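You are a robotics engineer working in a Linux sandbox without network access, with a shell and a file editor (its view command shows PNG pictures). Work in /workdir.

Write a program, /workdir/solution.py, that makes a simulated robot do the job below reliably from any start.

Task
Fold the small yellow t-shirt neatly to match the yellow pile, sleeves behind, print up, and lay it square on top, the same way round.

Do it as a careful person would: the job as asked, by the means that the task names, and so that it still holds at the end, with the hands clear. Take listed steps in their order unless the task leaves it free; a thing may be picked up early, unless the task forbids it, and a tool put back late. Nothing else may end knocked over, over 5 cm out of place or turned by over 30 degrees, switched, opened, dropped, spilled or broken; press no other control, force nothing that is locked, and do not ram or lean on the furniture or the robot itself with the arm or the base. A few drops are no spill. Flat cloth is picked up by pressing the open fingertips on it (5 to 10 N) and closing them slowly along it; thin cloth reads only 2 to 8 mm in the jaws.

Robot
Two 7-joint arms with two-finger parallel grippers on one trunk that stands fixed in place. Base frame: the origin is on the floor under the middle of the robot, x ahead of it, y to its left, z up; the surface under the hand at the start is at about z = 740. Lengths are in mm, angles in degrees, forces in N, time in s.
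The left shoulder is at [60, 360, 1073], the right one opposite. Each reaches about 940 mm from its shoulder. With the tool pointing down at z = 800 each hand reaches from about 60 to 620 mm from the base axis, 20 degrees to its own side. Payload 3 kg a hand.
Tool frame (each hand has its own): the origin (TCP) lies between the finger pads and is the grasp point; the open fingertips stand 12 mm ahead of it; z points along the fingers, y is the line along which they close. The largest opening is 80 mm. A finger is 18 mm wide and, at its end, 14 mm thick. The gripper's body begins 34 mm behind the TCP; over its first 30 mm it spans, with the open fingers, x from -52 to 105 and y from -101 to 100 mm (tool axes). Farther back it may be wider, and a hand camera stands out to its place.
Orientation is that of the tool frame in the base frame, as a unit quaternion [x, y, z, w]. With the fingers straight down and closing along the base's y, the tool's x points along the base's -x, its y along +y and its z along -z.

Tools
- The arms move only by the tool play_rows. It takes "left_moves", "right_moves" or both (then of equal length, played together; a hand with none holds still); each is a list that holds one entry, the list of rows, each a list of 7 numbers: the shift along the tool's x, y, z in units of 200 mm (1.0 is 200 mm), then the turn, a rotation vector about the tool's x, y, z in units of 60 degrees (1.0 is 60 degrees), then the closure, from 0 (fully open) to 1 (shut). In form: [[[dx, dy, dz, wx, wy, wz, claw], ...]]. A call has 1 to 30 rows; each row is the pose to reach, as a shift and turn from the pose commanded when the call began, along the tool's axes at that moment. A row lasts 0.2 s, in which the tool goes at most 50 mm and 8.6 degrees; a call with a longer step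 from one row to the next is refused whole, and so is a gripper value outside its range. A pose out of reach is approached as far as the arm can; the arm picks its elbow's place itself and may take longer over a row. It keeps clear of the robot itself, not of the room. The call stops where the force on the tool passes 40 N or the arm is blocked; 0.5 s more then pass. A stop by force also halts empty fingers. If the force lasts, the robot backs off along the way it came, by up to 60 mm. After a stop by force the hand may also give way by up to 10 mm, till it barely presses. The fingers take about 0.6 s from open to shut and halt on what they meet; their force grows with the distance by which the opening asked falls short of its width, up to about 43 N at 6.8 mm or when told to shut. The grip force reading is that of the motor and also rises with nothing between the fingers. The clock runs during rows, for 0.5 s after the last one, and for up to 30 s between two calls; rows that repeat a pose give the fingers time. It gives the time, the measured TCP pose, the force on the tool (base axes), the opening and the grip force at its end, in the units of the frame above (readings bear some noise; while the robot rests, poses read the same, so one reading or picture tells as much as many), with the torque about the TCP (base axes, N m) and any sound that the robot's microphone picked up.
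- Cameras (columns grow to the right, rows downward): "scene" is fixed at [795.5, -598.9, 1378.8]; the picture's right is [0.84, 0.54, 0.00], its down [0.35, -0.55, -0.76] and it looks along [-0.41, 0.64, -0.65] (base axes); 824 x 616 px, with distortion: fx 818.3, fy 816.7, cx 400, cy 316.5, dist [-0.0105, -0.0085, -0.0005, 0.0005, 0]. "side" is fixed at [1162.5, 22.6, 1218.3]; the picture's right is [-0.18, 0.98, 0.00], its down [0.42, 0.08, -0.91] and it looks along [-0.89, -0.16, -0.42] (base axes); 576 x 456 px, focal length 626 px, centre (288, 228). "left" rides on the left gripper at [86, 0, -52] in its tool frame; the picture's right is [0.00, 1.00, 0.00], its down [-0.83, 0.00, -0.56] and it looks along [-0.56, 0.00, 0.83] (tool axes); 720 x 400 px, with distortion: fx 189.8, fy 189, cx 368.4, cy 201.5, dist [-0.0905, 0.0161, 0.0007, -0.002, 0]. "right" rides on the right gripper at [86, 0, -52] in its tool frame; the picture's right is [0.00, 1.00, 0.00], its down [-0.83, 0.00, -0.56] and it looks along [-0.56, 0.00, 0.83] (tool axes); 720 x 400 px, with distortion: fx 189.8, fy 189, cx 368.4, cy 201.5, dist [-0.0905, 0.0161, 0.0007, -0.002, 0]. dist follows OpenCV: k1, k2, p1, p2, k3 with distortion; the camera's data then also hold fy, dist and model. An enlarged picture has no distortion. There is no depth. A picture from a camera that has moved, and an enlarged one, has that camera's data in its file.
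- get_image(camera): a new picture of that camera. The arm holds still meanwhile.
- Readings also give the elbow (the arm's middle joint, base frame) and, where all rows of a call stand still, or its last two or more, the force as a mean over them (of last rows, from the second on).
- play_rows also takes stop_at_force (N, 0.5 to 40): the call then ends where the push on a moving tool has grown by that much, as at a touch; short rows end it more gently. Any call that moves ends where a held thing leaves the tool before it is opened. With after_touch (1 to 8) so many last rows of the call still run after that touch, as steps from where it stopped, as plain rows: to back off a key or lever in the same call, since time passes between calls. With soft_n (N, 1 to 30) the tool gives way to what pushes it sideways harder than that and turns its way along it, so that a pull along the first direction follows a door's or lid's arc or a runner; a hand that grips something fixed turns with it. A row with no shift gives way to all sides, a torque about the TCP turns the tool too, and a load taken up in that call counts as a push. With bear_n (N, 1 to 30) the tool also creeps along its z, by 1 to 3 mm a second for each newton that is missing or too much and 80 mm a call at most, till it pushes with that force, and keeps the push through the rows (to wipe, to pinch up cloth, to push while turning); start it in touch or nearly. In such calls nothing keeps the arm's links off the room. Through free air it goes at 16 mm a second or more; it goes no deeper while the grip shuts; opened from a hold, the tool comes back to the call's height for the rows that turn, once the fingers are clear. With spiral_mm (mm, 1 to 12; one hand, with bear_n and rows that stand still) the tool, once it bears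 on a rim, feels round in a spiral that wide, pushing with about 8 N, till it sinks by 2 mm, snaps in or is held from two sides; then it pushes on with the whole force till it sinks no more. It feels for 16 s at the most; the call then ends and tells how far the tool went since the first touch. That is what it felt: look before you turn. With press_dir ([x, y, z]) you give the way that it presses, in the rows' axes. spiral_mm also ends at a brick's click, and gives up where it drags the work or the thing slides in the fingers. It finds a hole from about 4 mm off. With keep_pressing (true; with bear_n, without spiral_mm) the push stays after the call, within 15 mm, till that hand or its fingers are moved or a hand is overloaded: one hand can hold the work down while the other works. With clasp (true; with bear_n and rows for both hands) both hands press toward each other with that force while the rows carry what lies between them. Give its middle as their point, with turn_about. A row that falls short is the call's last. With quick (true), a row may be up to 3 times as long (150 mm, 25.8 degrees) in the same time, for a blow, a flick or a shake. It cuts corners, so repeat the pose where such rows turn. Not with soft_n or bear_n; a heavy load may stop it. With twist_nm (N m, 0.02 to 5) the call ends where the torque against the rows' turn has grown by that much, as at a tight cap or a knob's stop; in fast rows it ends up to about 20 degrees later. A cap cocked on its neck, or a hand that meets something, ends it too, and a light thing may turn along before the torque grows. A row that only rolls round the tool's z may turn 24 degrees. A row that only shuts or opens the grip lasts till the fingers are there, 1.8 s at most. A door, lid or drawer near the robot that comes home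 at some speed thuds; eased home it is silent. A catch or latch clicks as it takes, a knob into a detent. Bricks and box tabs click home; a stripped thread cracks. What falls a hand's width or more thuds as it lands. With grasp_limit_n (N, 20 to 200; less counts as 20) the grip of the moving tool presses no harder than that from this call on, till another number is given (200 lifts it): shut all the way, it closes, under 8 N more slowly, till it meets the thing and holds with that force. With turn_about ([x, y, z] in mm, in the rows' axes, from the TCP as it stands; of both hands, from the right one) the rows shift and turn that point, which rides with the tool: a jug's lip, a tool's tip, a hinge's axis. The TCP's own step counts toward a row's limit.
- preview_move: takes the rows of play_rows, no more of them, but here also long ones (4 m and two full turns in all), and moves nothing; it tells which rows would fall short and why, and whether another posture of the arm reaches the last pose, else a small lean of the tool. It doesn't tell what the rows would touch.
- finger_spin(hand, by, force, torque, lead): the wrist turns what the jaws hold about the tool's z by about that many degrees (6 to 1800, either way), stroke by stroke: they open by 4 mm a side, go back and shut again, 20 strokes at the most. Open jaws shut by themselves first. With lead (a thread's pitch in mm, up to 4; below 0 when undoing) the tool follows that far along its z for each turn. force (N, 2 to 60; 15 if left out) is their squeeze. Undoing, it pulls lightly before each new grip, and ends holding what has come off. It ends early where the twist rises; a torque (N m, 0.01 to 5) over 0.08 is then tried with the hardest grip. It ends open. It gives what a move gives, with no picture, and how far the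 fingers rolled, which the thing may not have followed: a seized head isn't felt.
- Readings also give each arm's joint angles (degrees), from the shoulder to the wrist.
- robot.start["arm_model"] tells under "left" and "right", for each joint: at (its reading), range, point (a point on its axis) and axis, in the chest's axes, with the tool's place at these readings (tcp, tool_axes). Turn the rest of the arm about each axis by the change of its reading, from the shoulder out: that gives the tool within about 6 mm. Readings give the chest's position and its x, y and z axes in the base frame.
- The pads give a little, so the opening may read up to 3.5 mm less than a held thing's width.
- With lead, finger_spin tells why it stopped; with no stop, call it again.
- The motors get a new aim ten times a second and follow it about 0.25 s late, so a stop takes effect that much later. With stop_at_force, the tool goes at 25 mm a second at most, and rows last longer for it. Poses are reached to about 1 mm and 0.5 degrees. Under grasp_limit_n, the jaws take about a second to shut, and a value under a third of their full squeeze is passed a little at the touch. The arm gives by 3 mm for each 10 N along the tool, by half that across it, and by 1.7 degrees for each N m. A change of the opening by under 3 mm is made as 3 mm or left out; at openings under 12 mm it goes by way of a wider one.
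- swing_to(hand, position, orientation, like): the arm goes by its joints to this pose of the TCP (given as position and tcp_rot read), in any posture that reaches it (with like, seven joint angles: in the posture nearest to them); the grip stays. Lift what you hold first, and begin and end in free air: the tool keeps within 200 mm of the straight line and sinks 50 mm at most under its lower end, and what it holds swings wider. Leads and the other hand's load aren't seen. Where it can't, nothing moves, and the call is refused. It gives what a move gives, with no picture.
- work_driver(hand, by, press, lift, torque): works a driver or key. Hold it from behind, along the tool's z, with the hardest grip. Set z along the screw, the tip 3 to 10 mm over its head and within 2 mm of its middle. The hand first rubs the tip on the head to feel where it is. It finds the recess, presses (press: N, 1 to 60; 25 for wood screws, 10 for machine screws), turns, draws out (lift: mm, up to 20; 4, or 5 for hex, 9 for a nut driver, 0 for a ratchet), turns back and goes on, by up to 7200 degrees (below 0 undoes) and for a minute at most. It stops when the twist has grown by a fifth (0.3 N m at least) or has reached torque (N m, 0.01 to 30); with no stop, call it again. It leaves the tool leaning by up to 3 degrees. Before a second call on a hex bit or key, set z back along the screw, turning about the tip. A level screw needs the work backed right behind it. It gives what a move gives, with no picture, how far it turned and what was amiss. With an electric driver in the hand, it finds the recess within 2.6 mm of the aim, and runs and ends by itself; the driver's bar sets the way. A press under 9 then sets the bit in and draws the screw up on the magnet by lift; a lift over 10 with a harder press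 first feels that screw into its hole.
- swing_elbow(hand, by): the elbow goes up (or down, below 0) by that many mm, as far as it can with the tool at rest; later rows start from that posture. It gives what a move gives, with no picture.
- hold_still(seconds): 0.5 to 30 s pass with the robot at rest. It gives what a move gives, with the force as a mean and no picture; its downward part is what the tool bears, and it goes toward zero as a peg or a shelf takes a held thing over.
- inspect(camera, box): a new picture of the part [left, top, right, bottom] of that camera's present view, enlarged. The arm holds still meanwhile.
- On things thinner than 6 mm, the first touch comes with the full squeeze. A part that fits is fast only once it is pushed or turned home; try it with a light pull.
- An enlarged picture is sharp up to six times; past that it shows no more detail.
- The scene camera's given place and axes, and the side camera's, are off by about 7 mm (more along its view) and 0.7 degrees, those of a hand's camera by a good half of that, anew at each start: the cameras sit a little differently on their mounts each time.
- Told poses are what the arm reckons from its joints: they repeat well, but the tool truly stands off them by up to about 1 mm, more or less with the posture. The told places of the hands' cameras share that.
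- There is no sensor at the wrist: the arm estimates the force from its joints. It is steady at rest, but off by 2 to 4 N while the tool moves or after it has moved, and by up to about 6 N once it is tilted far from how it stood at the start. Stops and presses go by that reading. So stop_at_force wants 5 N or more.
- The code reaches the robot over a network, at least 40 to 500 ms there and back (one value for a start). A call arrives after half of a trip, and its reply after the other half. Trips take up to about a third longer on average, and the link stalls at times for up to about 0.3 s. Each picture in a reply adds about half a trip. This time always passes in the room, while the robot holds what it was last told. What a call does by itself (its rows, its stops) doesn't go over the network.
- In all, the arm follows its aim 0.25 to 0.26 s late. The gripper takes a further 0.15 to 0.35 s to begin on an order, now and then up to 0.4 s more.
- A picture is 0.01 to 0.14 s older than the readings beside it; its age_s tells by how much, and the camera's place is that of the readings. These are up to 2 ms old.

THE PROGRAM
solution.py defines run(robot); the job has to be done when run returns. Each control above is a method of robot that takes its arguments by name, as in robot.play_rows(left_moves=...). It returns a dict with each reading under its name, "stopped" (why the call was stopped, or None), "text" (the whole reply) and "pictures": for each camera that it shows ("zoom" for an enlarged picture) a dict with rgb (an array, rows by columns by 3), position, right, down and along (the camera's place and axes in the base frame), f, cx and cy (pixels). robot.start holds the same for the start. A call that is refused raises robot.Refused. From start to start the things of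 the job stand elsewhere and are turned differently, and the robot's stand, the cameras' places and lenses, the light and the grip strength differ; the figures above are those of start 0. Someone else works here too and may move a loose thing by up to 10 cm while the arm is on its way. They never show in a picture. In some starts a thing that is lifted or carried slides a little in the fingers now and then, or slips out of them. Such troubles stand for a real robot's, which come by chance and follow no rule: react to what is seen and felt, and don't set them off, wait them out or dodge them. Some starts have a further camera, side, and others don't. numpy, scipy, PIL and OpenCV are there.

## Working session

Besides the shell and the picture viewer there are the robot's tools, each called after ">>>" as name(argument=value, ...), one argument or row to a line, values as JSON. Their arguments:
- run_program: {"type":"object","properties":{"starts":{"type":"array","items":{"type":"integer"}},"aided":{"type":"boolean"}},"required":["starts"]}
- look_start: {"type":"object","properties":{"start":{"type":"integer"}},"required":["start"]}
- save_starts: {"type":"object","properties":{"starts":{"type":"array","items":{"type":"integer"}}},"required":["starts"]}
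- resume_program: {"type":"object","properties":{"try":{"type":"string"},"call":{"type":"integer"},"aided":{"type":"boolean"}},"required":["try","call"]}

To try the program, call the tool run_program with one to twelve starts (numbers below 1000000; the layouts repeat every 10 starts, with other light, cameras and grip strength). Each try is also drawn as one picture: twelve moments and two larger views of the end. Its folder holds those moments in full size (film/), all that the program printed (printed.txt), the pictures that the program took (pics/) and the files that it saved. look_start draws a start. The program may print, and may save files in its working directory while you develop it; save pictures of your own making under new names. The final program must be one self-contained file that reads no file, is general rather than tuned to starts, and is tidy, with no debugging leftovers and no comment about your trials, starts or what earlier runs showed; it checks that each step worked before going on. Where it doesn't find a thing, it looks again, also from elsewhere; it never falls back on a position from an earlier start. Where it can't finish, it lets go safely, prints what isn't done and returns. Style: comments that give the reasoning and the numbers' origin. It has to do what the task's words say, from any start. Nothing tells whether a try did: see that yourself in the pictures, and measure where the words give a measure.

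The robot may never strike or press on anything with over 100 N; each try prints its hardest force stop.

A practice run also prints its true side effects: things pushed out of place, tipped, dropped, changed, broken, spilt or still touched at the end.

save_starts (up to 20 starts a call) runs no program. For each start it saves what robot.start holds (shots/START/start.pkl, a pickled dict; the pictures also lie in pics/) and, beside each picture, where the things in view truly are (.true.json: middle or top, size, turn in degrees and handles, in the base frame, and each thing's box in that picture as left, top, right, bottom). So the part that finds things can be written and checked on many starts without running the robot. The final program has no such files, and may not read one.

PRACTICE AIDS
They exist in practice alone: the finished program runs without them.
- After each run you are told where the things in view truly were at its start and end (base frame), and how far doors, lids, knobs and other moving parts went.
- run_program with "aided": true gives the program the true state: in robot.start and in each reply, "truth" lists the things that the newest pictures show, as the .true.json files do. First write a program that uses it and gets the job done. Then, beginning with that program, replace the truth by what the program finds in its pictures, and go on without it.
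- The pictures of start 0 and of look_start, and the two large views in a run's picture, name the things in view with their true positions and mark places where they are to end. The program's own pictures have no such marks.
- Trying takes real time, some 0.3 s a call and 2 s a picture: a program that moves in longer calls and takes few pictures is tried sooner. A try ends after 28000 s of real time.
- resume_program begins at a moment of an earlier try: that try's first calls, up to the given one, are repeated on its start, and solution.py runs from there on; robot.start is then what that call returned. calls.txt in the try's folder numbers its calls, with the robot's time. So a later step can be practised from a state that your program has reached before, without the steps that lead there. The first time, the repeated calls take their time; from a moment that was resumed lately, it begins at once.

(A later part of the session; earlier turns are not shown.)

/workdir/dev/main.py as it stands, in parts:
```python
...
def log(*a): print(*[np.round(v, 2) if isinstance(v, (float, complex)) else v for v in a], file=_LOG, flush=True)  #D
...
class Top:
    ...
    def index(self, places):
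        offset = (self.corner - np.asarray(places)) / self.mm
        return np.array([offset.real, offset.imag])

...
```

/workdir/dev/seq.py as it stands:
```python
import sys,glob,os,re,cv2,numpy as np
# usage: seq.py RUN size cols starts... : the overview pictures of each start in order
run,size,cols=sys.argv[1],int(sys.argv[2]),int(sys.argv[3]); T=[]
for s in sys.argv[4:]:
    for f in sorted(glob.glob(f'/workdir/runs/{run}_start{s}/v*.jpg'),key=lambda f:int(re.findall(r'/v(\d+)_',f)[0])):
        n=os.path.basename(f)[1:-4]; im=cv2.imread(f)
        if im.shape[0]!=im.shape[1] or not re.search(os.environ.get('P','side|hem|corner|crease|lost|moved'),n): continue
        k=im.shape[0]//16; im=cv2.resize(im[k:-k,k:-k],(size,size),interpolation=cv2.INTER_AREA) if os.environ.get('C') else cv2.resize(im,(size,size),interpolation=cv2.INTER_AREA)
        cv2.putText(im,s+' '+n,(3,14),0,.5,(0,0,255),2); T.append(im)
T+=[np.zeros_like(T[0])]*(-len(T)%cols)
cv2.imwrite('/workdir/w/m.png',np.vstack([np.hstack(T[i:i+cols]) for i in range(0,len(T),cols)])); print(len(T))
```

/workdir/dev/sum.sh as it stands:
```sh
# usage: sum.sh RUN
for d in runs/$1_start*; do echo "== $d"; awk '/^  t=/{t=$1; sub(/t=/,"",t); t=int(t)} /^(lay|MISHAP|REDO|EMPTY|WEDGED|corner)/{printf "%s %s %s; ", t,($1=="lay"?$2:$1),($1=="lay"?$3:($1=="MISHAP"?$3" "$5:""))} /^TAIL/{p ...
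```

>>> run_program(
  starts=[283,293,270,271,272,273,274,275,276,277,278,279],
  aided=false,
)

```text
start 283: the program ran to its end; ended at 447 s after 131 calls; force stops 0; side effects: none; picture: runs/022_start283/film.png
truly, at the start (base frame, mm): small yellow t-shirt middle [719.0, 203.0, 771.0], its own corners (two of the hem, then the upper outer ends) [[683.0, 192.0, 747.0], [709.0, 186.0, 741.0], [763.0, 109.0, 741.0], [707.0, 306.0, 741.0]], the middle of its top edge [765.0, 221.0, 741.0], 22% lying open; folded yellow t-shirt middle [423.0, 229.0, 771.0], turned -94.0 degrees; folded yellow t-shirt middle [433.0, 228.0, 750.0], turned -97.0 degrees
truly, at the end (base frame, mm): small yellow t-shirt middle [411.0, 232.0, 797.0], its own corners (two of the hem, then the upper outer ends) [[504.0, 324.0, 775.0], [486.0, 196.0, 797.0], [468.0, 254.0, 790.0], [461.0, 169.0, 815.0]], the middle of its top edge [525.0, 205.0, 783.0], 28% lying open; bamboo towel tray middle [430.0, 970.0, 751.0], turned -90.0 degrees
The shirt lies folded on the pile.

start 293: the program ran to its end; ended at 208 s after 69 calls; force stops 0; side effects: none; picture: runs/022_start293/film.png
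truly, at the start (base frame, mm): small yellow t-shirt middle [719.0, 203.0, 771.0], its own corners (two of the hem, then the upper outer ends) [[682.0, 193.0, 747.0], [709.0, 186.0, 741.0], [763.0, 110.0, 741.0], [706.0, 306.0, 741.0]], the middle of its top edge [765.0, 222.0, 741.0], 22% lying open; folded yellow t-shirt middle [423.0, 229.0, 771.0], turned -94.0 degrees; folded yellow t-shirt middle [433.0, 228.0, 750.0], turned -97.0 degrees
truly, at the end (base frame, mm): small yellow t-shirt middle [419.0, 226.0, 799.0], its own corners (two of the hem, then the upper outer ends) [[478.0, 236.0, 791.0], [509.0, 154.0, 787.0], [450.0, 244.0, 803.0], [477.0, 177.0, 805.0]], the middle of its top edge [528.0, 223.0, 783.0], 26% lying open; bamboo towel tray middle [430.0, 970.0, 751.0], turned -90.0 degrees
The shirt lies folded on the pile.

start 270: the program ran to its end; ended at 326 s after 99 calls; force stops 0; side effects: none; picture: runs/022_start270/film.png
truly, at the start (base frame, mm): small yellow t-shirt middle [663.0, -218.0, 770.0], its own corners (two of the hem, then the upper outer ends) [[629.0, -236.0, 747.0], [657.0, -236.0, 741.0], [725.0, -300.0, 741.0], [628.0, -120.0, 741.0]], the middle of its top edge [704.0, -190.0, 741.0], 21% lying open; folded yellow t-shirt middle [382.0, -171.0, 771.0], turned -86.0 degrees; folded yellow t-shirt middle [394.0, -165.0, 750.0], turned -88.0 degrees; black bottle pump middle [952.0, -71.0, 816.0], turned 0.0 degrees; purple towel middle [644.0, 478.0, 761.0], its own corners [[745.0, 556.0, 746.0], [662.0, 473.0, 742.0], [703.0, 387.0, 743.0], [509.0, 494.0, 743.0]], 29% lying open
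truly, at the end (base frame, mm): small yellow t-shirt middle [371.0, -170.0, 797.0], its own corners (two of the hem, then the upper outer ends) [[456.0, -134.0, 787.0], [444.0, -218.0, 798.0], [419.0, -120.0, 805.0], [432.0, -198.0, 790.0]], the middle of its top edge [480.0, -186.0, 783.0], 26% lying open; white top coat bottle middle [475.0, 788.0, 777.0], turned -86.0 degrees; bamboo towel tray middle [380.0, 620.0, 751.0], turned -90.0 degrees; black bottle holder middle [570.0, 752.0, 751.0], turned -90.0 degrees
The shirt lies folded on the pile.

start 271: the program ran to its end; ended at 470 s after 143 calls; force stops 0; side effects: none; picture: runs/022_start271/film.png
truly, at the start (base frame, mm): small yellow t-shirt middle [699.0, -44.0, 770.0], its own corners (two of the hem, then the upper outer ends) [[665.0, -61.0, 747.0], [692.0, -62.0, 741.0], [760.0, -127.0, 741.0], [666.0, 55.0, 741.0]], the middle of its top edge [740.0, -16.0, 741.0], 21% lying open; folded yellow t-shirt middle [388.0, -41.0, 771.0], turned -93.0 degrees; folded yellow t-shirt middle [398.0, -41.0, 750.0], turned -96.0 degrees
truly, at the end (base frame, mm): small yellow t-shirt middle [388.0, -33.0, 797.0], its own corners (two of the hem, then the upper outer ends) [[478.0, 36.0, 783.0], [459.0, -52.0, 788.0], [451.0, 0.0, 799.0], [410.0, -74.0, 807.0]], the middle of its top edge [504.0, -56.0, 781.0], 27% lying open; bamboo towel tray middle [380.0, 720.0, 751.0], turned -90.0 degrees; white top coat bottle middle [475.0, 888.0, 777.0], turned -86.0 degrees; black bottle holder middle [570.0, 852.0, 751.0], turned -90.0 degrees
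The shirt lies folded on the pile.

start 272: the program ran to its end; ended at 210 s after 66 calls; force stops 0; side effects: none; picture: runs/022_start272/film.png
truly, at the start (base frame, mm): small yellow t-shirt middle [692.0, -66.0, 770.0], its own corners (two of the hem, then the upper outer ends) [[654.0, -68.0, 747.0], [679.0, -80.0, 741.0], [716.0, -166.0, 741.0], [700.0, 38.0, 741.0]], the middle of its top edge [741.0, -57.0, 741.0], 21% lying open; folded yellow t-shirt middle [371.0, 6.0, 771.0], turned -95.0 degrees; folded yellow t-shirt middle [381.0, 4.0, 750.0], turned -98.0 degrees
truly, at the end (base frame, mm): small yellow t-shirt middle [367.0, -1.0, 799.0], its own corners (two of the hem, then the upper outer ends) [[458.0, 50.0, 783.0], [438.0, -28.0, 792.0], [424.0, 17.0, 787.0], [420.0, -52.0, 810.0]], the middle of its top edge [474.0, -10.0, 783.0], 26% lying open; bamboo towel tray middle [380.0, 770.0, 751.0], turned -90.0 degrees; white top coat bottle middle [475.0, 938.0, 777.0], turned -86.0 degrees; black bottle holder middle [570.0, 902.0, 751.0], turned -90.0 degrees
The shirt lies folded on the pile.

start 273: the program ran to its end; ended at 936 s after 290 calls; force stops 0; side effects: none; picture: runs/022_start273/film.png
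truly, at the start (base frame, mm): small yellow t-shirt middle [719.0, 203.0, 771.0], its own corners (two of the hem, then the upper outer ends) [[682.0, 193.0, 747.0], [709.0, 186.0, 741.0], [763.0, 110.0, 741.0], [706.0, 306.0, 741.0]], the middle of its top edge [765.0, 222.0, 741.0], 22% lying open; folded yellow t-shirt middle [423.0, 229.0, 771.0], turned -94.0 degrees; folded yellow t-shirt middle [433.0, 228.0, 750.0], turned -97.0 degrees
truly, at the end (base frame, mm): small yellow t-shirt middle [565.0, 118.0, 747.0], its own corners (two of the hem, then the upper outer ends) [[304.0, 140.0, 748.0], [457.0, -12.0, 621.0], [737.0, 26.0, 741.0], [516.0, 294.0, 763.0]], the middle of its top edge [706.0, 198.0, 742.0], 73% lying open; bamboo towel tray middle [430.0, 970.0, 751.0], turned -90.0 degrees
Not done: the shirt is not folded and on the pile.

start 274: the program ran to its end; ended at 947 s after 275 calls; force stops 0; side effects: none; picture: runs/022_start274/film.png
truly, at the start (base frame, mm): small yellow t-shirt middle [662.0, 44.0, 770.0], its own corners (two of the hem, then the upper outer ends) [[624.0, 40.0, 747.0], [650.0, 29.0, 741.0], [691.0, -54.0, 741.0], [665.0, 148.0, 741.0]], the middle of its top edge [710.0, 56.0, 741.0], 21% lying open; folded yellow t-shirt middle [388.0, 2.0, 771.0], turned -94.0 degrees; folded yellow t-shirt middle [398.0, 1.0, 750.0], turned -96.0 degrees
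truly, at the end (base frame, mm): small yellow t-shirt middle [524.0, -5.0, 757.0], its own corners (two of the hem, then the upper outer ends) [[777.0, 22.0, 745.0], [611.0, 222.0, 756.0], [299.0, 105.0, 764.0], [578.0, -209.0, 689.0]], the middle of its top edge [375.0, -101.0, 747.0], 87% lying open; bamboo towel tray middle [380.0, 770.0, 751.0], turned -90.0 degrees; black bottle holder middle [570.0, 902.0, 751.0], turned -90.0 degrees
Starting over: the left arm fell short
Not done: the shirt is not folded and on the pile.

start 275: the program ran to its end; ended at 329 s after 96 calls; force stops 0; side effects: none; picture: runs/022_start275/film.png
truly, at the start (base frame, mm): small yellow t-shirt middle [731.0, -117.0, 770.0], its own corners (two of the hem, then the upper outer ends) [[697.0, -134.0, 747.0], [724.0, -135.0, 741.0], [792.0, -200.0, 741.0], [698.0, -18.0, 741.0]], the middle of its top edge [772.0, -89.0, 741.0], 22% lying open; folded yellow t-shirt middle [430.0, -63.0, 771.0], turned -84.0 degrees; folded yellow t-shirt middle [441.0, -54.0, 750.0], turned -86.0 degrees
truly, at the end (base frame, mm): small yellow t-shirt middle [425.0, -54.0, 797.0], its own corners (two of the hem, then the upper outer ends) [[498.0, -5.0, 789.0], [507.0, -60.0, 788.0], [462.0, -22.0, 791.0], [500.0, -77.0, 805.0]], the middle of its top edge [538.0, -58.0, 783.0], 27% lying open; bamboo towel tray middle [430.0, 720.0, 751.0], turned -90.0 degrees; white top coat bottle middle [525.0, 888.0, 777.0], turned -86.0 degrees
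The shirt lies folded on the pile.

start 276: the program ran to its end; ended at 198 s after 67 calls; force stops 0; side effects: none; picture: runs/022_start276/film.png
truly, at the start (base frame, mm): small yellow t-shirt middle [721.0, -224.0, 770.0], its own corners (two of the hem, then the upper outer ends) [[689.0, -203.0, 747.0], [702.0, -227.0, 741.0], [679.0, -318.0, 741.0], [790.0, -146.0, 741.0]], the middle of its top edge [765.0, -246.0, 741.0], 22% lying open; folded yellow t-shirt middle [472.0, -56.0, 771.0], turned -139.0 degrees; folded yellow t-shirt middle [478.0, -64.0, 750.0], turned -142.0 degrees
truly, at the end (base frame, mm): small yellow t-shirt middle [464.0, -50.0, 799.0], its own corners (two of the hem, then the upper outer ends) [[563.0, -77.0, 789.0], [522.0, -118.0, 804.0], [500.0, -60.0, 794.0], [446.0, -128.0, 802.0]], the middle of its top edge [528.0, -131.0, 789.0], 25% lying open
The shirt lies folded on the pile.

start 277: the program ran to its end; ended at 906 s after 270 calls; force stops 0; side effects: none; picture: runs/022_start277/film.png
truly, at the start (base frame, mm): small yellow t-shirt middle [659.0, -272.0, 770.0], its own corners (two of the hem, then the upper outer ends) [[629.0, -295.0, 747.0], [656.0, -291.0, 741.0], [735.0, -342.0, 741.0], [609.0, -181.0, 741.0]], the middle of its top edge [695.0, -237.0, 741.0], 21% lying open; folded yellow t-shirt middle [375.0, -236.0, 771.0], turned -91.0 degrees; folded yellow t-shirt middle [385.0, -234.0, 750.0], turned -93.0 degrees
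truly, at the end (base frame, mm): small yellow t-shirt middle [361.0, -243.0, 796.0], its own corners (two of the hem, then the upper outer ends) [[450.0, -230.0, 789.0], [454.0, -305.0, 804.0], [400.0, -200.0, 801.0], [413.0, -291.0, 806.0]], the middle of its top edge [460.0, -248.0, 788.0], 25% lying open; pink base coat bottle middle [340.0, 754.0, 777.0], turned -87.0 degrees; green cuticle gel bottle middle [295.0, 688.0, 777.0], turned -85.0 degrees; blue primer bottle middle [385.0, 688.0, 777.0], turned -96.0 degrees; red color coat bottle middle [430.0, 754.0, 777.0], turned -93.0 degrees; white top coat bottle middle [475.0, 688.0, 777.0], turned -86.0 degrees; bamboo towel tray middle [380.0, 520.0, 751.0], turned -90.0 degrees; black bottle holder middle [570.0, 652.0, 751.0], turned -90.0 degrees
The shirt lies folded on the pile.

start 278: the program ran to its end; ended at 297 s after 160 calls; force stops 0; side effects: kid tee is still touched; picture: runs/022_start278/film.png
truly, at the start (base frame, mm): small yellow t-shirt middle [678.0, 50.0, 770.0], its own corners (two of the hem, then the upper outer ends) [[640.0, 47.0, 747.0], [665.0, 35.0, 741.0], [702.0, -50.0, 741.0], [685.0, 153.0, 741.0]], the middle of its top edge [727.0, 59.0, 741.0], 21% lying open; folded yellow t-shirt middle [359.0, 22.0, 771.0], turned -87.0 degrees; folded yellow t-shirt middle [369.0, 27.0, 750.0], turned -90.0 degrees
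truly, at the end (base frame, mm): small yellow t-shirt middle [347.0, 19.0, 799.0], its own corners (two of the hem, then the upper outer ends) [[441.0, 40.0, 795.0], [424.0, -51.0, 800.0], [391.0, 32.0, 795.0], [364.0, -44.0, 805.0]], the middle of its top edge [448.0, 33.0, 790.0], 24% lying open; folded yellow t-shirt middle [359.0, 22.0, 771.0], turned -87.0 degrees; folded yellow t-shirt middle [369.0, 27.0, 750.0], turned -90.0 degrees
Starting over: the left arm fell short
Starting over: the right arm fell short
Starting over: the left arm fell short
Starting over: the left arm fell short
Starting over: the left arm fell short
Starting over: the left arm fell short
Starting over: the left arm fell short
Starting over: the left arm fell short
Starting over: the left arm fell short
Starting over: the left arm fell short
Starting over: the left arm fell short
Starting over: the left arm fell short
Starting over: the left arm fell short
Starting over: the left arm fell short
Starting over: the left arm fell short
Starting over: the left arm fell short
Starting over: the left arm fell short
Starting over: the left arm fell short
Starting over: the left arm fell short
Starting over: the left arm fell short
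Starting over: the left arm fell short
Starting over: the left arm fell short
Starting over: the left arm fell short
Starting over: the left arm fell short
Starting over: the left arm fell short
Starting over: the left arm fell short
Starting over: the left arm fell short
Starting over: the left arm fell short
Starting over: the left arm fell short
Starting over: the left arm fell short
Not done: the shirt is not folded and on the pile.

start 279: the program ran to its end; ended at 241 s after 74 calls; force stops 0; side effects: none; picture: runs/022_start279/film.png
truly, at the start (base frame, mm): small yellow t-shirt middle [644.0, -107.0, 771.0], its own corners (two of the hem, then the upper outer ends) [[610.0, -124.0, 747.0], [637.0, -125.0, 741.0], [705.0, -190.0, 741.0], [611.0, -8.0, 741.0]], the middle of its top edge [685.0, -79.0, 741.0], 21% lying open; folded yellow t-shirt middle [383.0, -195.0, 771.0], turned -87.0 degrees; folded yellow t-shirt middle [394.0, -189.0, 750.0], turned -90.0 degrees
truly, at the end (base frame, mm): small yellow t-shirt middle [371.0, -183.0, 797.0], its own corners (two of the hem, then the upper outer ends) [[466.0, -141.0, 787.0], [458.0, -226.0, 786.0], [405.0, -118.0, 814.0], [413.0, -229.0, 797.0]], the middle of its top edge [483.0, -178.0, 783.0], 25% lying open; green cuticle gel bottle middle [295.0, 788.0, 777.0], turned -85.0 degrees; blue primer bottle middle [385.0, 788.0, 777.0], turned -96.0 degrees; pink base coat bottle middle [340.0, 854.0, 777.0], turned -87.0 degrees; white top coat bottle middle [475.0, 788.0, 777.0], turned -86.0 degrees; red color coat bottle middle [430.0, 854.0, 777.0], turned -93.0 degrees; bamboo towel tray middle [380.0, 620.0, 751.0], turned -90.0 degrees; black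 bottle holder middle [570.0, 752.0, 751.0], turned -90.0 degrees
The shirt lies folded on the pile.
```

```bash
cd /workdir; bash dev/sum.sh 022 | cut -c1-700; awk '/^waist cost/{f=1} f' runs/022_start278/log.txt | cut -c1-330 | head -50
```

```text
== runs/022_start270
T228 T448 73 ends 1.32; 88 corner ; T451 123 ends 1.33; 162 neck 1.78; 196 hem 1.21; 230 drape 1.34; STRIP  [-1. -5. -4.  5. 10. 13.] flaws [0.5 0.3 0.3 0.3 0.4 0.1]; END [-105.9  111.1] [-91.  100.8] size 217.0 192.0 band (24+11j) collar 18.0 true None flaws [0.3 0.5 0.3 0.4 0.8 0.3 0.8 0.6] top None; END [-105.2  111.3] [-90.6  94. ] size 216.0 185.0 band (24+10j) collar 19.0 true None flaws [0.3 0.1 0.3 0.1 0.4 0.5 0.9 0.6] top None; 
== runs/022_start271
T260 T433 63 ends 2.12; 102 hem 4.31; 137 drape 3.42; STRIP  [15. 14. 12. 22. 18. 15.] flaws [ 0.8 -0.7  0.7  0.5  0.3  0.1]; END [-119.7  101.7] [-125.7  106.6] size 221.0 232.0 band (15+28j) collar 40.0 true None flaws [0.5 1.7 0.  2.5 0.9 2.1 1.8 0.2] top None; T212 T384 T462 283 ends 2.3; 335 neck 2.8; 367 drape 3.42; STRIP  [6. 7. 2. 1. 6. 8.] flaws [ 0.3 -0.1  0.3  0.7  0.5  0.2]; END [-118.8  100.8] [-104.6   91.9] size 220.0 197.0 band (12+5j) collar 7.0 true None flaws [0.5 0.7 0.1 0.7 0.7 0.6 0.3 0.2] top None; END [-119.3  100.4] [-101.   88.] size 220.0 189.0 band (12+5j) collar 7.0 true None flaws [0.5 0.5 0.1 0.3 0.4 0.6 0.3 0.2] top None; 
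== runs/022_start272
T260 T407 63 ends 1.81; 100 hem 4.01; 136 drape 2.91; STRIP  [ 8. 13. 11.  8.  5.  8.] flaws [ 0.5 -0.5  0.2  0.1  0.2  0.1]; END [-109.3  104.5] [-86.1  97. ] size 214.0 183.0 band (17+7j) collar -0.0 true None flaws [0.3 0.3 0.5 0.  0.3 0.1 0.  0.1] top None; 
== runs/022_start273
T226 T414 76 ends 11.42; 123 neck 8.47; 148 corner ; T454 185 ends 11.25; 228 neck 16.26; 245 corner ; T369 T462 306 ends 11.17; 353 neck 8.72; 396 hem 19.2; 431 drape 10.32; STRIP  [ 9.  9. 11. 19. 17.  2.] flaws [ 0.7 -0.6  1.   0.7 -0.1  0.1]; END [-115.7  121.6] [-113.3   95.7] size 237.0 209.0 band (21-8j) collar -3.0 true None flaws [0.5 1.1 0.8 1.3 1.  0.  0.1 0.2] top None; END [-115.2  121.8] [-113.5   89.8] size 237.0 203.0 band (21-9j) collar 0.0 true None flaws [0.5 1.1 0.8 1.  1.  0.2 0.  0.1] top None; T302 T393 T419 601 ends 10.85; 644 hem 17.87; 663 corner ; T364 T367 T381 743 ends 11.43; 760 corner ; T403 795 ends 11.06; 812 corner ; T454 T422 873 ends 10.92; 917 neck 15.42;
== runs/022_start274
T245 T456 61 ends 2.03; 101 hem 4.41; 149 neck 7.75; 188 hem 9.01; 194 MISHAP left fell; T423 220 ends 1.86; 236 corner ; T462 268 ends 2.05; 315 neck 9.05; 355 drape 12.16; STRIP  [15. 14. 15. 17. 16.  8.] flaws [ 0.6 -0.9  0.5  0.5  0.4  0.7]; END [-118.3  105.6] [-90.9 100.6] size 224.0 192.0 band (16-10j) collar -29.0 true None flaws [0.4 0.5 0.1 0.4 0.5 0.8 1.3 0.7] top None; END [-117.9  105.6] [-91.   95.1] size 223.0 186.0 band (16-10j) collar -26.0 true None flaws [0.3 0.2 0.1 0.2 0.3 0.7 1.2 0.7] top None; T313 T455 503 ends 2.03; 551 neck 3.42; 586 hem 4.45; 624 drape 3.13; STRIP  [ 7.  8.  8. 12. 15. 21.] flaws [ 0.8 -0.4  0.3  0.2  0.3  0.1]; END [-121.6  104. ] [-111.4  110.6] 
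== runs/022_start275
T259 T445 T428 109 ends 1.15; 158 neck 4.95; 196 hem 7.48; 232 drape 2.0; STRIP  [ 1.  6.  9. 12. 10.  0.] flaws [ 0.5 -0.1  0.1  0.   0.5  0.1]; END [-115.5  111.7] [-108.5   87.3] size 227.0 196.0 band (18-1j) collar 16.0 true None flaws [0.2 0.8 0.3 0.6 0.4 0.5 0.7 0.3] top None; END [-116.5  111.4] [-105.3   85.4] size 228.0 191.0 band (18-1j) collar 16.0 true None flaws [0.3 0.7 0.3 0.4 0.6 0.5 0.7 0.4] top None; 
== runs/022_start276
T272 T475 59 ends 8.82; 101 neck 13.44; 132 drape 4.52; STRIP  [-2. -2. -3. -0.  2. -0.] flaws [0.1 0.2 0.2 0.3 0.5 0.3]; END [-103.4  109.7] [-90.7  87.2] size 213.0 178.0 band (24+13j) collar 13.0 true None flaws [0.4 0.2 0.5 0.3 0.3 0.8 0.6 0.1] top None; 
== runs/022_start277
T246 T472 70 ends 1.22; 126 neck 2.85; 153 drape 1.73; STRIP  [ 8. 13. 13. 12.  8.  3.] flaws [ 0.5 -0.5  0.8  0.   0.3  0.1]; END [-114.8  117.1] [-127.1  108.4] size 232.0 235.0 band (21+24j) collar 48.0 true None flaws [0.3 1.8 0.5 2.6 1.1 1.8 2.2 0.8] top None; T331 T390 T424 323 ends 1.15; 344 corner ; T323 T386 T398 425 ends 1.15; 451 corner ; T405 487 ends 1.15; 513 corner ; T404 548 ends 1.15; 598 neck 3.45; 629 drape 1.73; STRIP  [ 13.  12.   9.   0.  -5. -29.] flaws [ 0.5 -0.   0.4  0.6 -0.2  0.1]; END [-123.9  108.6] [-116.7  106.4] size 232.0 223.0 band (28+20j) collar 23.0 true None flaws [0.6 1.3 0.6 2.  0.8 1.4 1.1 0.1] top None; T181 T425 766 ends 1.13; 804 hem 0.49; 836 drap
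== runs/022_start278
T247 T456 58 ends 1.71; 94 hem 4.18; 137 hem 12.02; 165 drape 6.45; STRIP  [ 4.  6.  7. 10. 18. 22.] flaws [ 0.8 -0.2  0.8  0.2  0.2  0.2]; 213 MISHAP left fell; 216 MISHAP right fell; 223 MISHAP left fell; 226 MISHAP left fell; 228 MISHAP left fell; 231 MISHAP left fell; 233 MISHAP left fell; 236 MISHAP left fell; 239 MISHAP left fell; 241 MISHAP left fell; 244 MISHAP left fell; 246 MISHAP left fell; 249 MISHAP left fell; 252 MISHAP left fell; 254 MISHAP left fell; 257 MISHAP left fell; 259 MISHAP left fell; 262 MISHAP left fell; 265 MISHAP left fell; 267 MISHAP left fell; 270 MISHAP left fell; 272 MISHAP left fell; 275 MISHAP left fell; 278 MISHAP left fell; 280 MISHAP left fell; 283 MISHA
== runs/022_start279
T227 T448 74 ends 1.09; 116 neck 1.69; 145 hem 0.99; 175 drape 1.18; STRIP  [-2.  1.  0.  3.  7.  9.] flaws [0.4 0.1 0.3 0.2 0.4 0.1]; END [-108.1  115. ] [-94.9  83.6] size 223.0 178.0 band (31-10j) collar -1.0 true None flaws [0.2 0.4 0.1 0.2 0.3 0.2 0.  0.2] top None; 
== runs/022_start283
T235 T474 66 ends 11.43; 118 neck 16.28; 149 neck 16.28; 167 corner ; T396 T441 228 ends 11.36; 276 neck 8.52; 323 hem 19.93; 357 drape 10.92; STRIP  [8. 8. 8. 6. 3. 3.] flaws [ 0.3 -0.4  0.1  0.5  0.4  0.1]; END [-109.   116.3] [-102.6   97.7] size 225.0 200.0 band (23+6j) collar 16.0 true None flaws [0.3 0.6 0.2 0.9 0.8 0.5 0.7 0.4] top None; END [-109.2  116.9] [-99.9  94.5] size 226.0 194.0 band (23+6j) collar 17.0 true None flaws [0.3 0.4 0.2 0.6 0.7 0.5 0.8 0.4] top None; 
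== runs/022_start293
T232 T461 67 ends 11.43; 115 neck 17.5; 150 drape 7.69; STRIP  [ 2.  3. -3.  9.  6.  6.] flaws [0.3 0.2 0.2 0.1 0.1 0.2]; END [-111.9  104.3] [-86.7  97.6] size 216.0 184.0 band (17+0j) collar -3.0 true None flaws [0.3 0.3 0.3 0.1 0.6 0.3 0.1 0.1] top None; 
waist cost 2.53
  t=191.8 swing left [570.1, 108.7, 889.8] [56.7, 18.2, -28.7, 131.4, 23.2, 21.6, -18.9] None
  t=195.6 swing right [715.3, -31.3, 889.5] [14.9, 53.0, 14.0, 64.3, 1.4, 73.4, -128.1] None
   room 20.23 1 9
  t=197.9 (8 rows) L [588.  68. 758.] y-28 w49.6 F[-2, 1, 6] j3 -14 e-63 R [697.  10. 759.] y152 w49.6 F[2, 1, 3] j3 14 e-44
   room 20.47 0 2
  t=200.4 (1 rows) L [588.  68. 758.] y-28 w5.3 F[-2, 0, 6] j3 -14 e-62 R [698.  10. 760.] y152 w5.3 F[1, 1, 4] j3 14 e-44
   room 19.88 1 2
  t=201.4 (1 rows) L [587.  68. 772.] y-28 w5.1 F[-1, 0, 0] j3 -15 e-63 R [698.   9. 771.] y152 w5.1 F[1, 1, 1] j3 14 e-44
   room 19.88 0 16
  t=205.5 (15 rows) L [ 482.   94. 1044.] y-88 w5.1 F[0, 0, 1] j3 -29 e35 R [ 487.  -30. 1044.] y92 w5.1 F[1, 0, 0] j3 19 e3
  t=213.5 (23 rows) L [253.  84. 814.] y-88 w45.2 F[-1, 1, 0] j3 -109 e268 R [256. -39. 854.] y92 w45.0 F[1, -2, 1] j3 39 e13
   MISS left 118.13 [250.7+84.8j 192.  +0.j  -87.7 +0.j    0.9-22.j   45.  +0.j ]
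   MISS right 77.5 [255.6-38.8j 192.  +0.j   92.3 +0.j   -0.9+22.j   45.  +0.j ]
   TEXT ["left hand out of reach, approached as far as the arm can: row 21 (row 21: the arm would meet the robot's body; short by 39.0 mm and 5.0 degrees)", "left joints allow a turn about the tool's z of: [230.0, -20.0]", "right joints allow a turn about the tool's z of: [230.0, -100.0]"]
MISHAP the left arm fell short
  t=215.2 ELBOW left 263.47 115.22 [253.0, 83.2, 814.4] None
  t=216.2 (11 rows) R [256. -39. 873.] y29 w45.0 F[0, 0, 1] j3 39 e51 L [253.  83. 816.] y-87 w45.2 F[0, 0, 1] j3 -129 e131
   MISS right 425.58 [538.8-97.8j 445.1 +0.j   28.7 +0.j  -14.9 -8.2j  80.  +0.j ]
   MISS left 74.4 [253.2+83.5j 150.  +0.j  -87.4 +0.j   -3.5-15.7j  45.2 +0.j ]
   TEXT ["left hand out of reach, approached as far as the arm can: row 1 (row 1: the arm would meet the robot's body; short by 37.0 mm and 3.0 degrees)", "left joints allow a turn about the tool's z of: [220.0, -10.0]", "right joints allow a turn about the tool's z of: [220.0, -100.0]"]
MISHAP the right arm fell short
  t=217.1 (1 rows) R [256. -39. 890.] y92 w45.0 F[0, 1, 2] j3 39 e43
  t=220.8 swing right [318.0, -728.9, 1070.5] [-56.1, -16.6, 1.1, 136.8, 0.1, 59.9, -0.1] None
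  t=221.7 (2 rows) L [253.  83. 816.] y-87 w45.2 F[0, -1, 1] j3 -129 e131
   MISS left 74.4 [252.7+83.1j 150.  +0.j  -87.4 +0.j   -3.5-15.8j  45.2 +0.j ]
   TEXT ["left hand out of reach, approached as far as the arm can: row 1 (row 1: the arm would meet the robot's body; short by 37.0 mm and 3.0 degrees)", "left joints allow a turn about the tool's z of: [220.0, -10.0]"]
  t=222.5 (2 rows) L [253.  83. 816.] y-87 w45.2 F[0, -1, 1] j3 -129 e131
   MISS left 74.4 [252.9+83.3j 150.  +0.j  -87.4 +0.j   -3.5-15.8j  45.2 +0.j ]
   TEXT ["left hand out of reach, approached as far as the arm can: row 1 (row 1: the arm would meet the robot's body; short by 37.0 mm and 3.0 degrees)", "left joints allow a turn about the tool's z of: [220.0, -10.0]"]
  t=223.4 (2 rows) L [253.  83. 816.] y-87 w45.2 F[0, -1, 1] j3 -129 e131
   MISS left 74.4 [252.9+83.3j 150.  +0.j  -87.4 +0.j   -3.5-15.8j  45.2 +0.j ]
   TEXT ["left hand out of reach, approached as far as the arm can: row 1 (row 1: the arm would meet the robot's body; short by 37.0 mm and 3.0 degrees)", "left joints allow a turn about the tool's z of: [220.0, -10.0]"]
MISHAP the left arm fell short
  t=224.3 (2 rows) L [253.  83. 816.] y-87 w45.2 F[0, -1, 1] j3 -129 e131
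   MISS left 74.4 [252.9+83.3j 150.  +0.j  -87.4 +0.j   -3.5-15.8j  45.2 +0.j ]
   TEXT ["left hand out of reach, approached as far as the arm can: row 1 (row 1: the arm would meet the robot's body; short by 37.0 mm and 3.0 degrees)", "left joints allow a turn about the tool's z of: [220.0, -10.0]"]
  t=225.1 (2 rows) L [253.  83. 816.] y-87 w45.2 F[0, -1, 1] j3 -129 e131
   MISS left 74.4 [252.9+83.3j 150.  +0.j  -87.4 +0.j   -3.5-15.8j  45.2 +0.j ]
   TEXT ["left hand out of reach, approached as far as the arm can: row 1 (row 1: the arm would meet the robot's body; short by 37.0 mm and 3.0 degrees)", "left joints allow a turn about the tool's z of: [220.0, -10.0]"]
  t=226.0 (2 rows) L [253.  83. 816.] y-87 w45.2 F[0, -1, 1] j3 -129 e131
   MISS left 74.4 [252.9+83.3j 150.  +0.j  -87.4 +0.j   -3.5-15.8j  45.2 +0.j ]
   TEXT ["left hand out of reach, approached as far as the arm can: row 1 (row 1: the arm would meet the robot's body; short by 37.0 mm and 3.0 degrees)", "left joints allow a turn about the tool's z of: [220.0, -10.0]"]
MISHAP the left arm fell short
  t=226.9 (2 rows) L [253.  83. 816.] y-87 w45.2 F[0, -1, 1] j3 -129 e131
   MISS left 74.4 [252.9+83.3j 150.  +0.j  -87.4 +0.j   -3.5-15.8j  45.2 +0.j ]
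   TEXT ["left hand out of reach, approached as far as the arm can: row 1 (row 1: the arm would meet the robot's body; short by 37.0 mm and 3.0 degrees)", "left joints allow a turn about the tool's z of: [220.0, -10.0]"]
  t=227.7 (2 rows) L [253.  83. 816.] y-87 w45.2 F[0, -1, 1] j3 -129 e131
   MISS left 74.4 [252.9+83.3j 150.  +0.j  -87.4 +0.j   -3.5-15.8j  45.2 +0.j ]
   TEXT ["left hand out of reach, approached as far as the arm can: row 1 (row 1: the arm would meet the robot's body; short by 37.0 mm and 3.0 degrees)", "left joints allow a turn about the tool's z of: [220.0, -10.0]"]
```

```bash
cd /workdir; F=""; for s in 271 277 274 273; do F="$F $(ls runs/022_start$s/v*.jpg | grep -E 'crease|strip|_end|_side|_scene' | tr '\n' ' ')"; done; for f in $F; do echo -n "${f:14:3}:${f:18} "; done; echo; P='crease|strip|end' python3 dev/seq.py 022 270 7 271 277 274 273
```

```text
271:v07_crease.jpg 271:v08_strip.jpg 271:v10_scene.jpg 271:v11_side.jpg 271:v12_end.jpg 271:v13_scene.jpg 271:v14_side.jpg 271:v19_crease.jpg 271:v20_strip.jpg 271:v22_scene.jpg 271:v23_side.jpg 271:v24_end.jpg 271:v25_scene.jpg 271:v26_side.jpg 271:v27_end.jpg 271:v28_scene.jpg 271:v29_side.jpg 277:v07_crease.jpg 277:v08_strip.jpg 277:v10_scene.jpg 277:v11_side.jpg 277:v12_end.jpg 277:v13_scene.jpg 277:v14_side.jpg 277:v27_crease.jpg 277:v28_strip.jpg 277:v30_scene.jpg 277:v31_side.jpg 277:v32_end.jpg 277:v33_scene.jpg 277:v34_side.jpg 277:v38_crease.jpg 277:v39_strip.jpg 277:v41_scene.jpg 277:v42_side.jpg 277:v43_end.jpg 277:v44_scene.jpg 277:v45_side.jpg 274:v13_crease.jpg 274:v14_strip.jpg 274:v16_scene.jpg 274:v17_side.jpg 274:v18_end.jpg 274:v19_scene.jpg 274:v20_side.jpg 274:v21_end.jpg 274:v22_scene.jpg 274:v23_side.jpg 274:v28_crease.jpg 274:v29_strip.jpg 274:v31_scene.jpg 274:v32_side.jpg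 274:v33_end.jpg 274:v34_scene.jpg 274:v35_side.jpg 274:v36_end.jpg 274:v37_scene.jpg 274:v38_side.jpg 274:v45_crease.jpg 273:v16_crease.jpg 273:v17_strip.jpg 273:v19_scene.jpg 273:v20_side.jpg 273:v21_end.jpg 273:v22_scene.jpg 273:v23_side.jpg 273:v24_end.jpg 273:v25_scene.jpg 273:v26_side.jpg 
35
```

View /workdir/w/m.png

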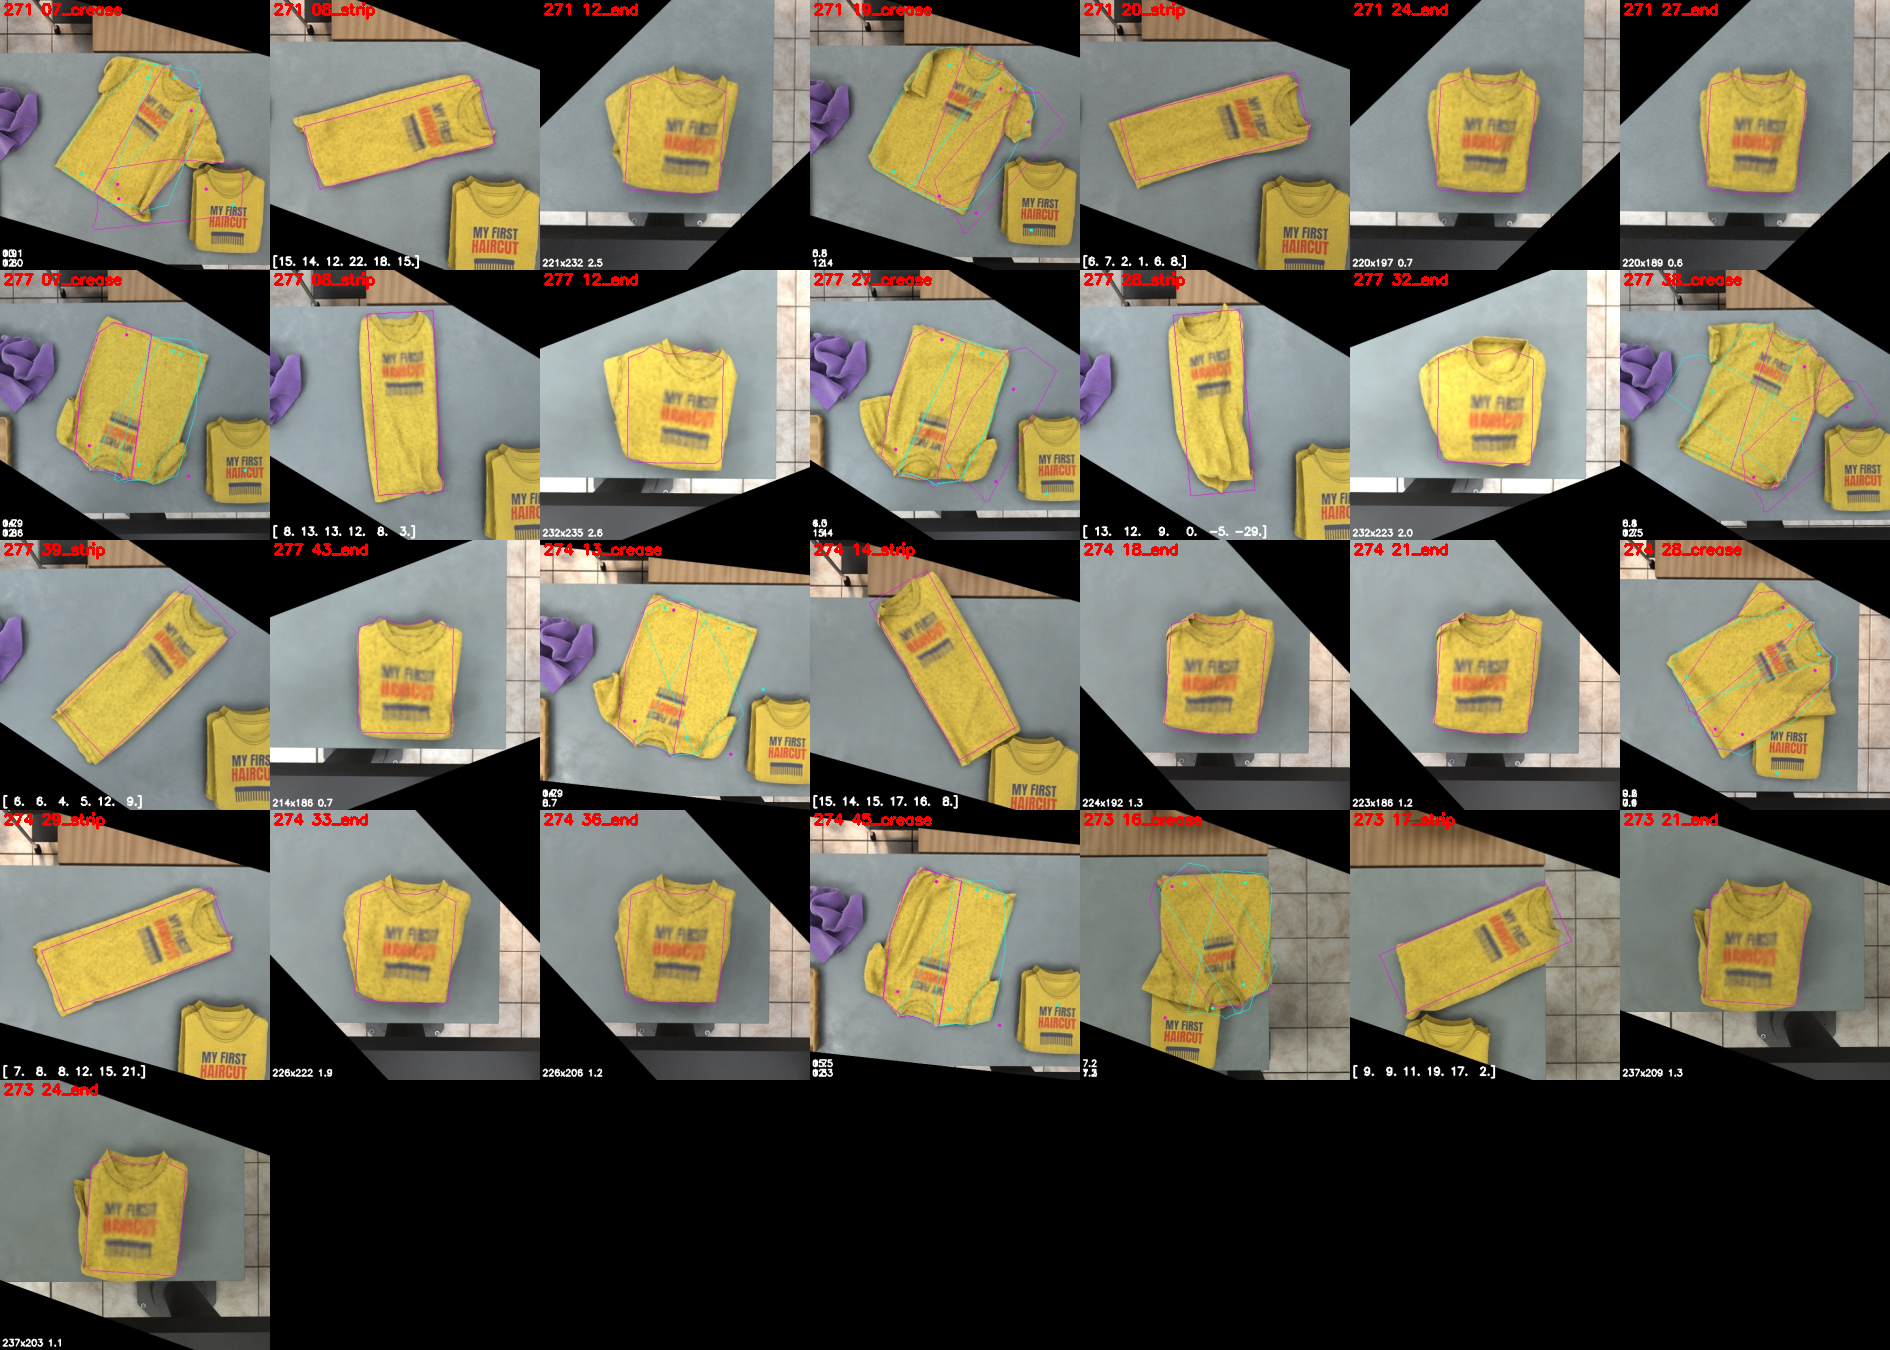

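```bash
cd /workdir; cat > dev/tab.py <<'EOF'
import re,glob,sys,numpy as np
num=lambda s:[float(x) for x in re.findall(r'-?\d+\.?\d*',s)]
rows=[]
for f in sorted(sum([glob.glob('/workdir/runs/%s_start*/log.txt'%r) for r in sys.argv[1:]],[])):
    strip=None; last='';dr=None;nd=0
    for l in open(f):
        if l.startswith('lay '):
            w=l.split()
            if w[1]=='drape': dr=(w[3][0],-int(w[6]),float(w[2])); nd+=1
            else: last=w[1]; nd=0
        if l.startswith('STRIP'):
            s=num(l.split('sides')[1].split('excess')[0]); strip=(np.array(s).reshape(2,-1),num(l.split('slant')[1])[0],num(l.split('ends')[1])[:2])
        if l.startswith('END') and strip is not None:
            n=num(l[:l.index('size')]); c=num(l.split('collar')[1])[0] if 'collar' in l else np.nan
            S,sl,en=strip; sg=dr[1]
            # pile frame: v to the left of u ; strip frame v*sign
            e=np.array(n[2:4]); e=e if sg>0 else -e[::-1]
            rows.append((e[1]-e[0],f[14:26],last[:3],nd,dr,S,sl,e,c*sg,n[1]-n[0])); strip=None
for w,f,last,nd,dr,S,sl,e,c,L in sorted(rows,key=lambda r:r[0]):
    print(f[1:3]+f[9:],last,nd,dr[0],'%2d'%dr[1],'far',' '.join('%3d'%-x for x in S[0]),'| held',' '.join('%3d'%x for x in S[1]),'| sl%3.0f'%sl,'-> far%4.0f held%4.0f W%4.0f L%4.0f col%4.0f'%(-e[0],e[1],w,L,c))
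EOF
python3 dev/tab.py 019 020 021 022
```

```text
21247 hem 1 l  1 far  66  66  66  70  70  67 | held  78  78  78  76  84  90 | sl  1 -> far  82 held  92 W 174 L 219 col   4
21246 nec 1 r -1 far  70  69  68  69  68  66 | held  87  84  80  79  79  82 | sl -1 -> far  93 held  84 W 176 L 216 col  -4
22276 nec 1 r -1 far  72  72  72  74  74  69 | held  78  78  76  76  78  79 | sl -3 -> far  87 held  91 W 178 L 213 col -13
22279 hem 1 r  1 far  71  71  72  74  74  71 | held  79  81  80  79  82  87 | sl -2 -> far  95 held  84 W 178 L 223 col  -1
19205 hem 1 r  1 far  68  68  69  71  68  65 | held  83  87  82  80  86  90 | sl  1 -> far  93 held  86 W 179 L 219 col nan
20229 hem 1 r -1 far  69  72  72  71  67  62 | held  92  89  76  71  76  83 | sl  2 -> far  99 held  83 W 182 L 210 col nan
22272 hem 1 r -1 far  82  85  86  85  80  79 | held  77  80  76  73  74  77 | sl -1 -> far  97 held  86 W 183 L 214 col   0
21266 nec 1 r -1 far  63  64  61  60  58  55 | held  92  91 101  88  93 100 | sl  5 -> far  84 held 100 W 183 L 212 col -13
22293 nec 1 l -1 far  72  75  78  82  76  76 | held  81  80  70  76  79  79 | sl -1 -> far  98 held  87 W 184 L 216 col   3
20220 nec 1 r  1 far  84  87  89  91  89  88 | held  71  70  71  72  72  70 | sl  2 -> far  88 held  98 W 186 L 222 col nan
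21253 nec 1 l -1 far  71  77  82  90  83  26 | held  88  82  75  62  72  74 | sl -5 -> far  94 held  92 W 186 L 218 col  11
21248 hem 1 r -1 far  68  68  68  69  66  61 | held  87  87  93  83  88  89 | sl  5 -> far  82 held 104 W 186 L 214 col  -5
22277 hem 1 r -1 far  74  76  77  80  80  76 | held  85  81  77  75  81  80 | sl  6 -> far 100 held  86 W 186 L 214 col  -4
19208 hem 1 r -1 far  71  75  77  78  77  73 | held  88  88  87  85  87  84 | sl -1 -> far  84 held 104 W 188 L 222 col nan
21242 hem 1 r  1 far  81  81  81  83  81  76 | held  88  87  79  80  85  88 | sl  1 -> far  86 held 103 W 188 L 228 col  -5
20225 hem 1 r -1 far  80  83  84  85  84  79 | held  76  77  75  73  75  75 | sl -1 -> far  89 held 100 W 189 L 215 col nan
20236 hem 1 r -1 far  78  80  79  80  78  75 | held  78  78  77  75  76  80 | sl -2 -> far  89 held 101 W 190 L 226 col nan
19200 nec 1 l -1 far  88  92  95  96  94  91 | held  75  73  75  75  75  73 | sl -2 -> far  92 held 100 W 191 L 215 col nan
22274 nec 1 l -1 far  90  90  92  92  91  84 | held  77  75  74  75  74  72 | sl -4 -> far 101 held  91 W 192 L 224 col  29
22270 hem 1 r  1 far  78  79  79  84  85  87 | held  73  68  68  71  74  74 | sl  3 -> far  91 held 101 W 192 L 217 col  18
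21256 nec 1 r -1 far  66  68  68  69  69  69 | held  89  91  90  90  91  91 | sl  0 -> far  94 held  99 W 193 L 217 col -18
20221 nec 1 l -1 far  85  87  88  88  87  90 | held  73  71  71  71  70  70 | sl -2 -> far 102 held  92 W 194 L 220 col nan
21241 hem 1 r -1 far  70  70  71  71  70  65 | held  86  88  84  83  85  85 | sl -1 -> far 112 held  82 W 194 L 217 col -10
22275 hem 1 r -1 far  77  82  84  85  83  78 | held  76  75  76  76  76  71 | sl  0 -> far  87 held 108 W 196 L 227 col -16
22271 nec 1 r  1 far  75  76  75  75  75  70 | held  83  83  78  76  81  86 | sl  7 -> far 105 held  92 W 196 L 220 col   7
20233 hem 1 r -1 far  81 104 103 104 101 103 | held  57  54  53  53  56  62 | sl -8 -> far 104 held  93 W 198 L 228 col nan
20224 hem 1 r -1 far  68  67  68  67  67  63 | held  92  92  91  93  93  99 | sl  4 -> far 100 held  99 W 198 L 218 col nan
20227 nec 1 r -1 far  82  84  85  87  86  83 | held  75  74  71  72  74  71 | sl  1 -> far 100 held 100 W 200 L 232 col nan
22283 hem 1 r -1 far  81  81  81  81  77  67 | held  79  79  78  75  75  85 | sl -4 -> far  98 held 103 W 200 L 225 col -16
20222 hem 1 r -1 far  73  74  77  79  75  67 | held  84  87  86  88  87  87 | sl  2 -> far 100 held 102 W 201 L 226 col nan
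21245 hem 1 r -1 far  73  74  74  71  72  68 | held  87  87  82  84  83  87 | sl -4 -> far 108 held  96 W 203 L 228 col -22
19209 hem 1 r  1 far  76  78  80  82  79  75 | held  81  82  82  81  82  84 | sl  1 -> far  98 held 106 W 205 L 219 col nan
22273 hem 1 r -1 far  95  95  95 101  97  81 | held  66  66  67  68  69  69 | sl -7 -> far  96 held 113 W 209 L 237 col   3
19207 hem 1 r -1 far  70  69  70  70  68  62 | held  84  83  76  76  75  77 | sl -3 -> far 121 held  90 W 211 L 227 col nan
22274 hem 1 r -1 far  75  76  76  78  78  80 | held  84  84  83  84  86  88 | sl -2 -> far 111 held 111 W 222 L 226 col  -9
22277 nec 1 l  1 far  88  90  90  89  81  49 | held  77  75  70  61  63  70 | sl  6 -> far 117 held 106 W 223 L 232 col  23
22271 hem 1 r  1 far  93  95  96  98  95  93 | held  74  70  67  73  72  70 | sl  5 -> far 126 held 107 W 232 L 221 col  40
22277 nec 1 l  1 far  91  95  95  95  91  85 | held  69  70  69  68  66  66 | sl  0 -> far 127 held 108 W 236 L 232 col  48
```

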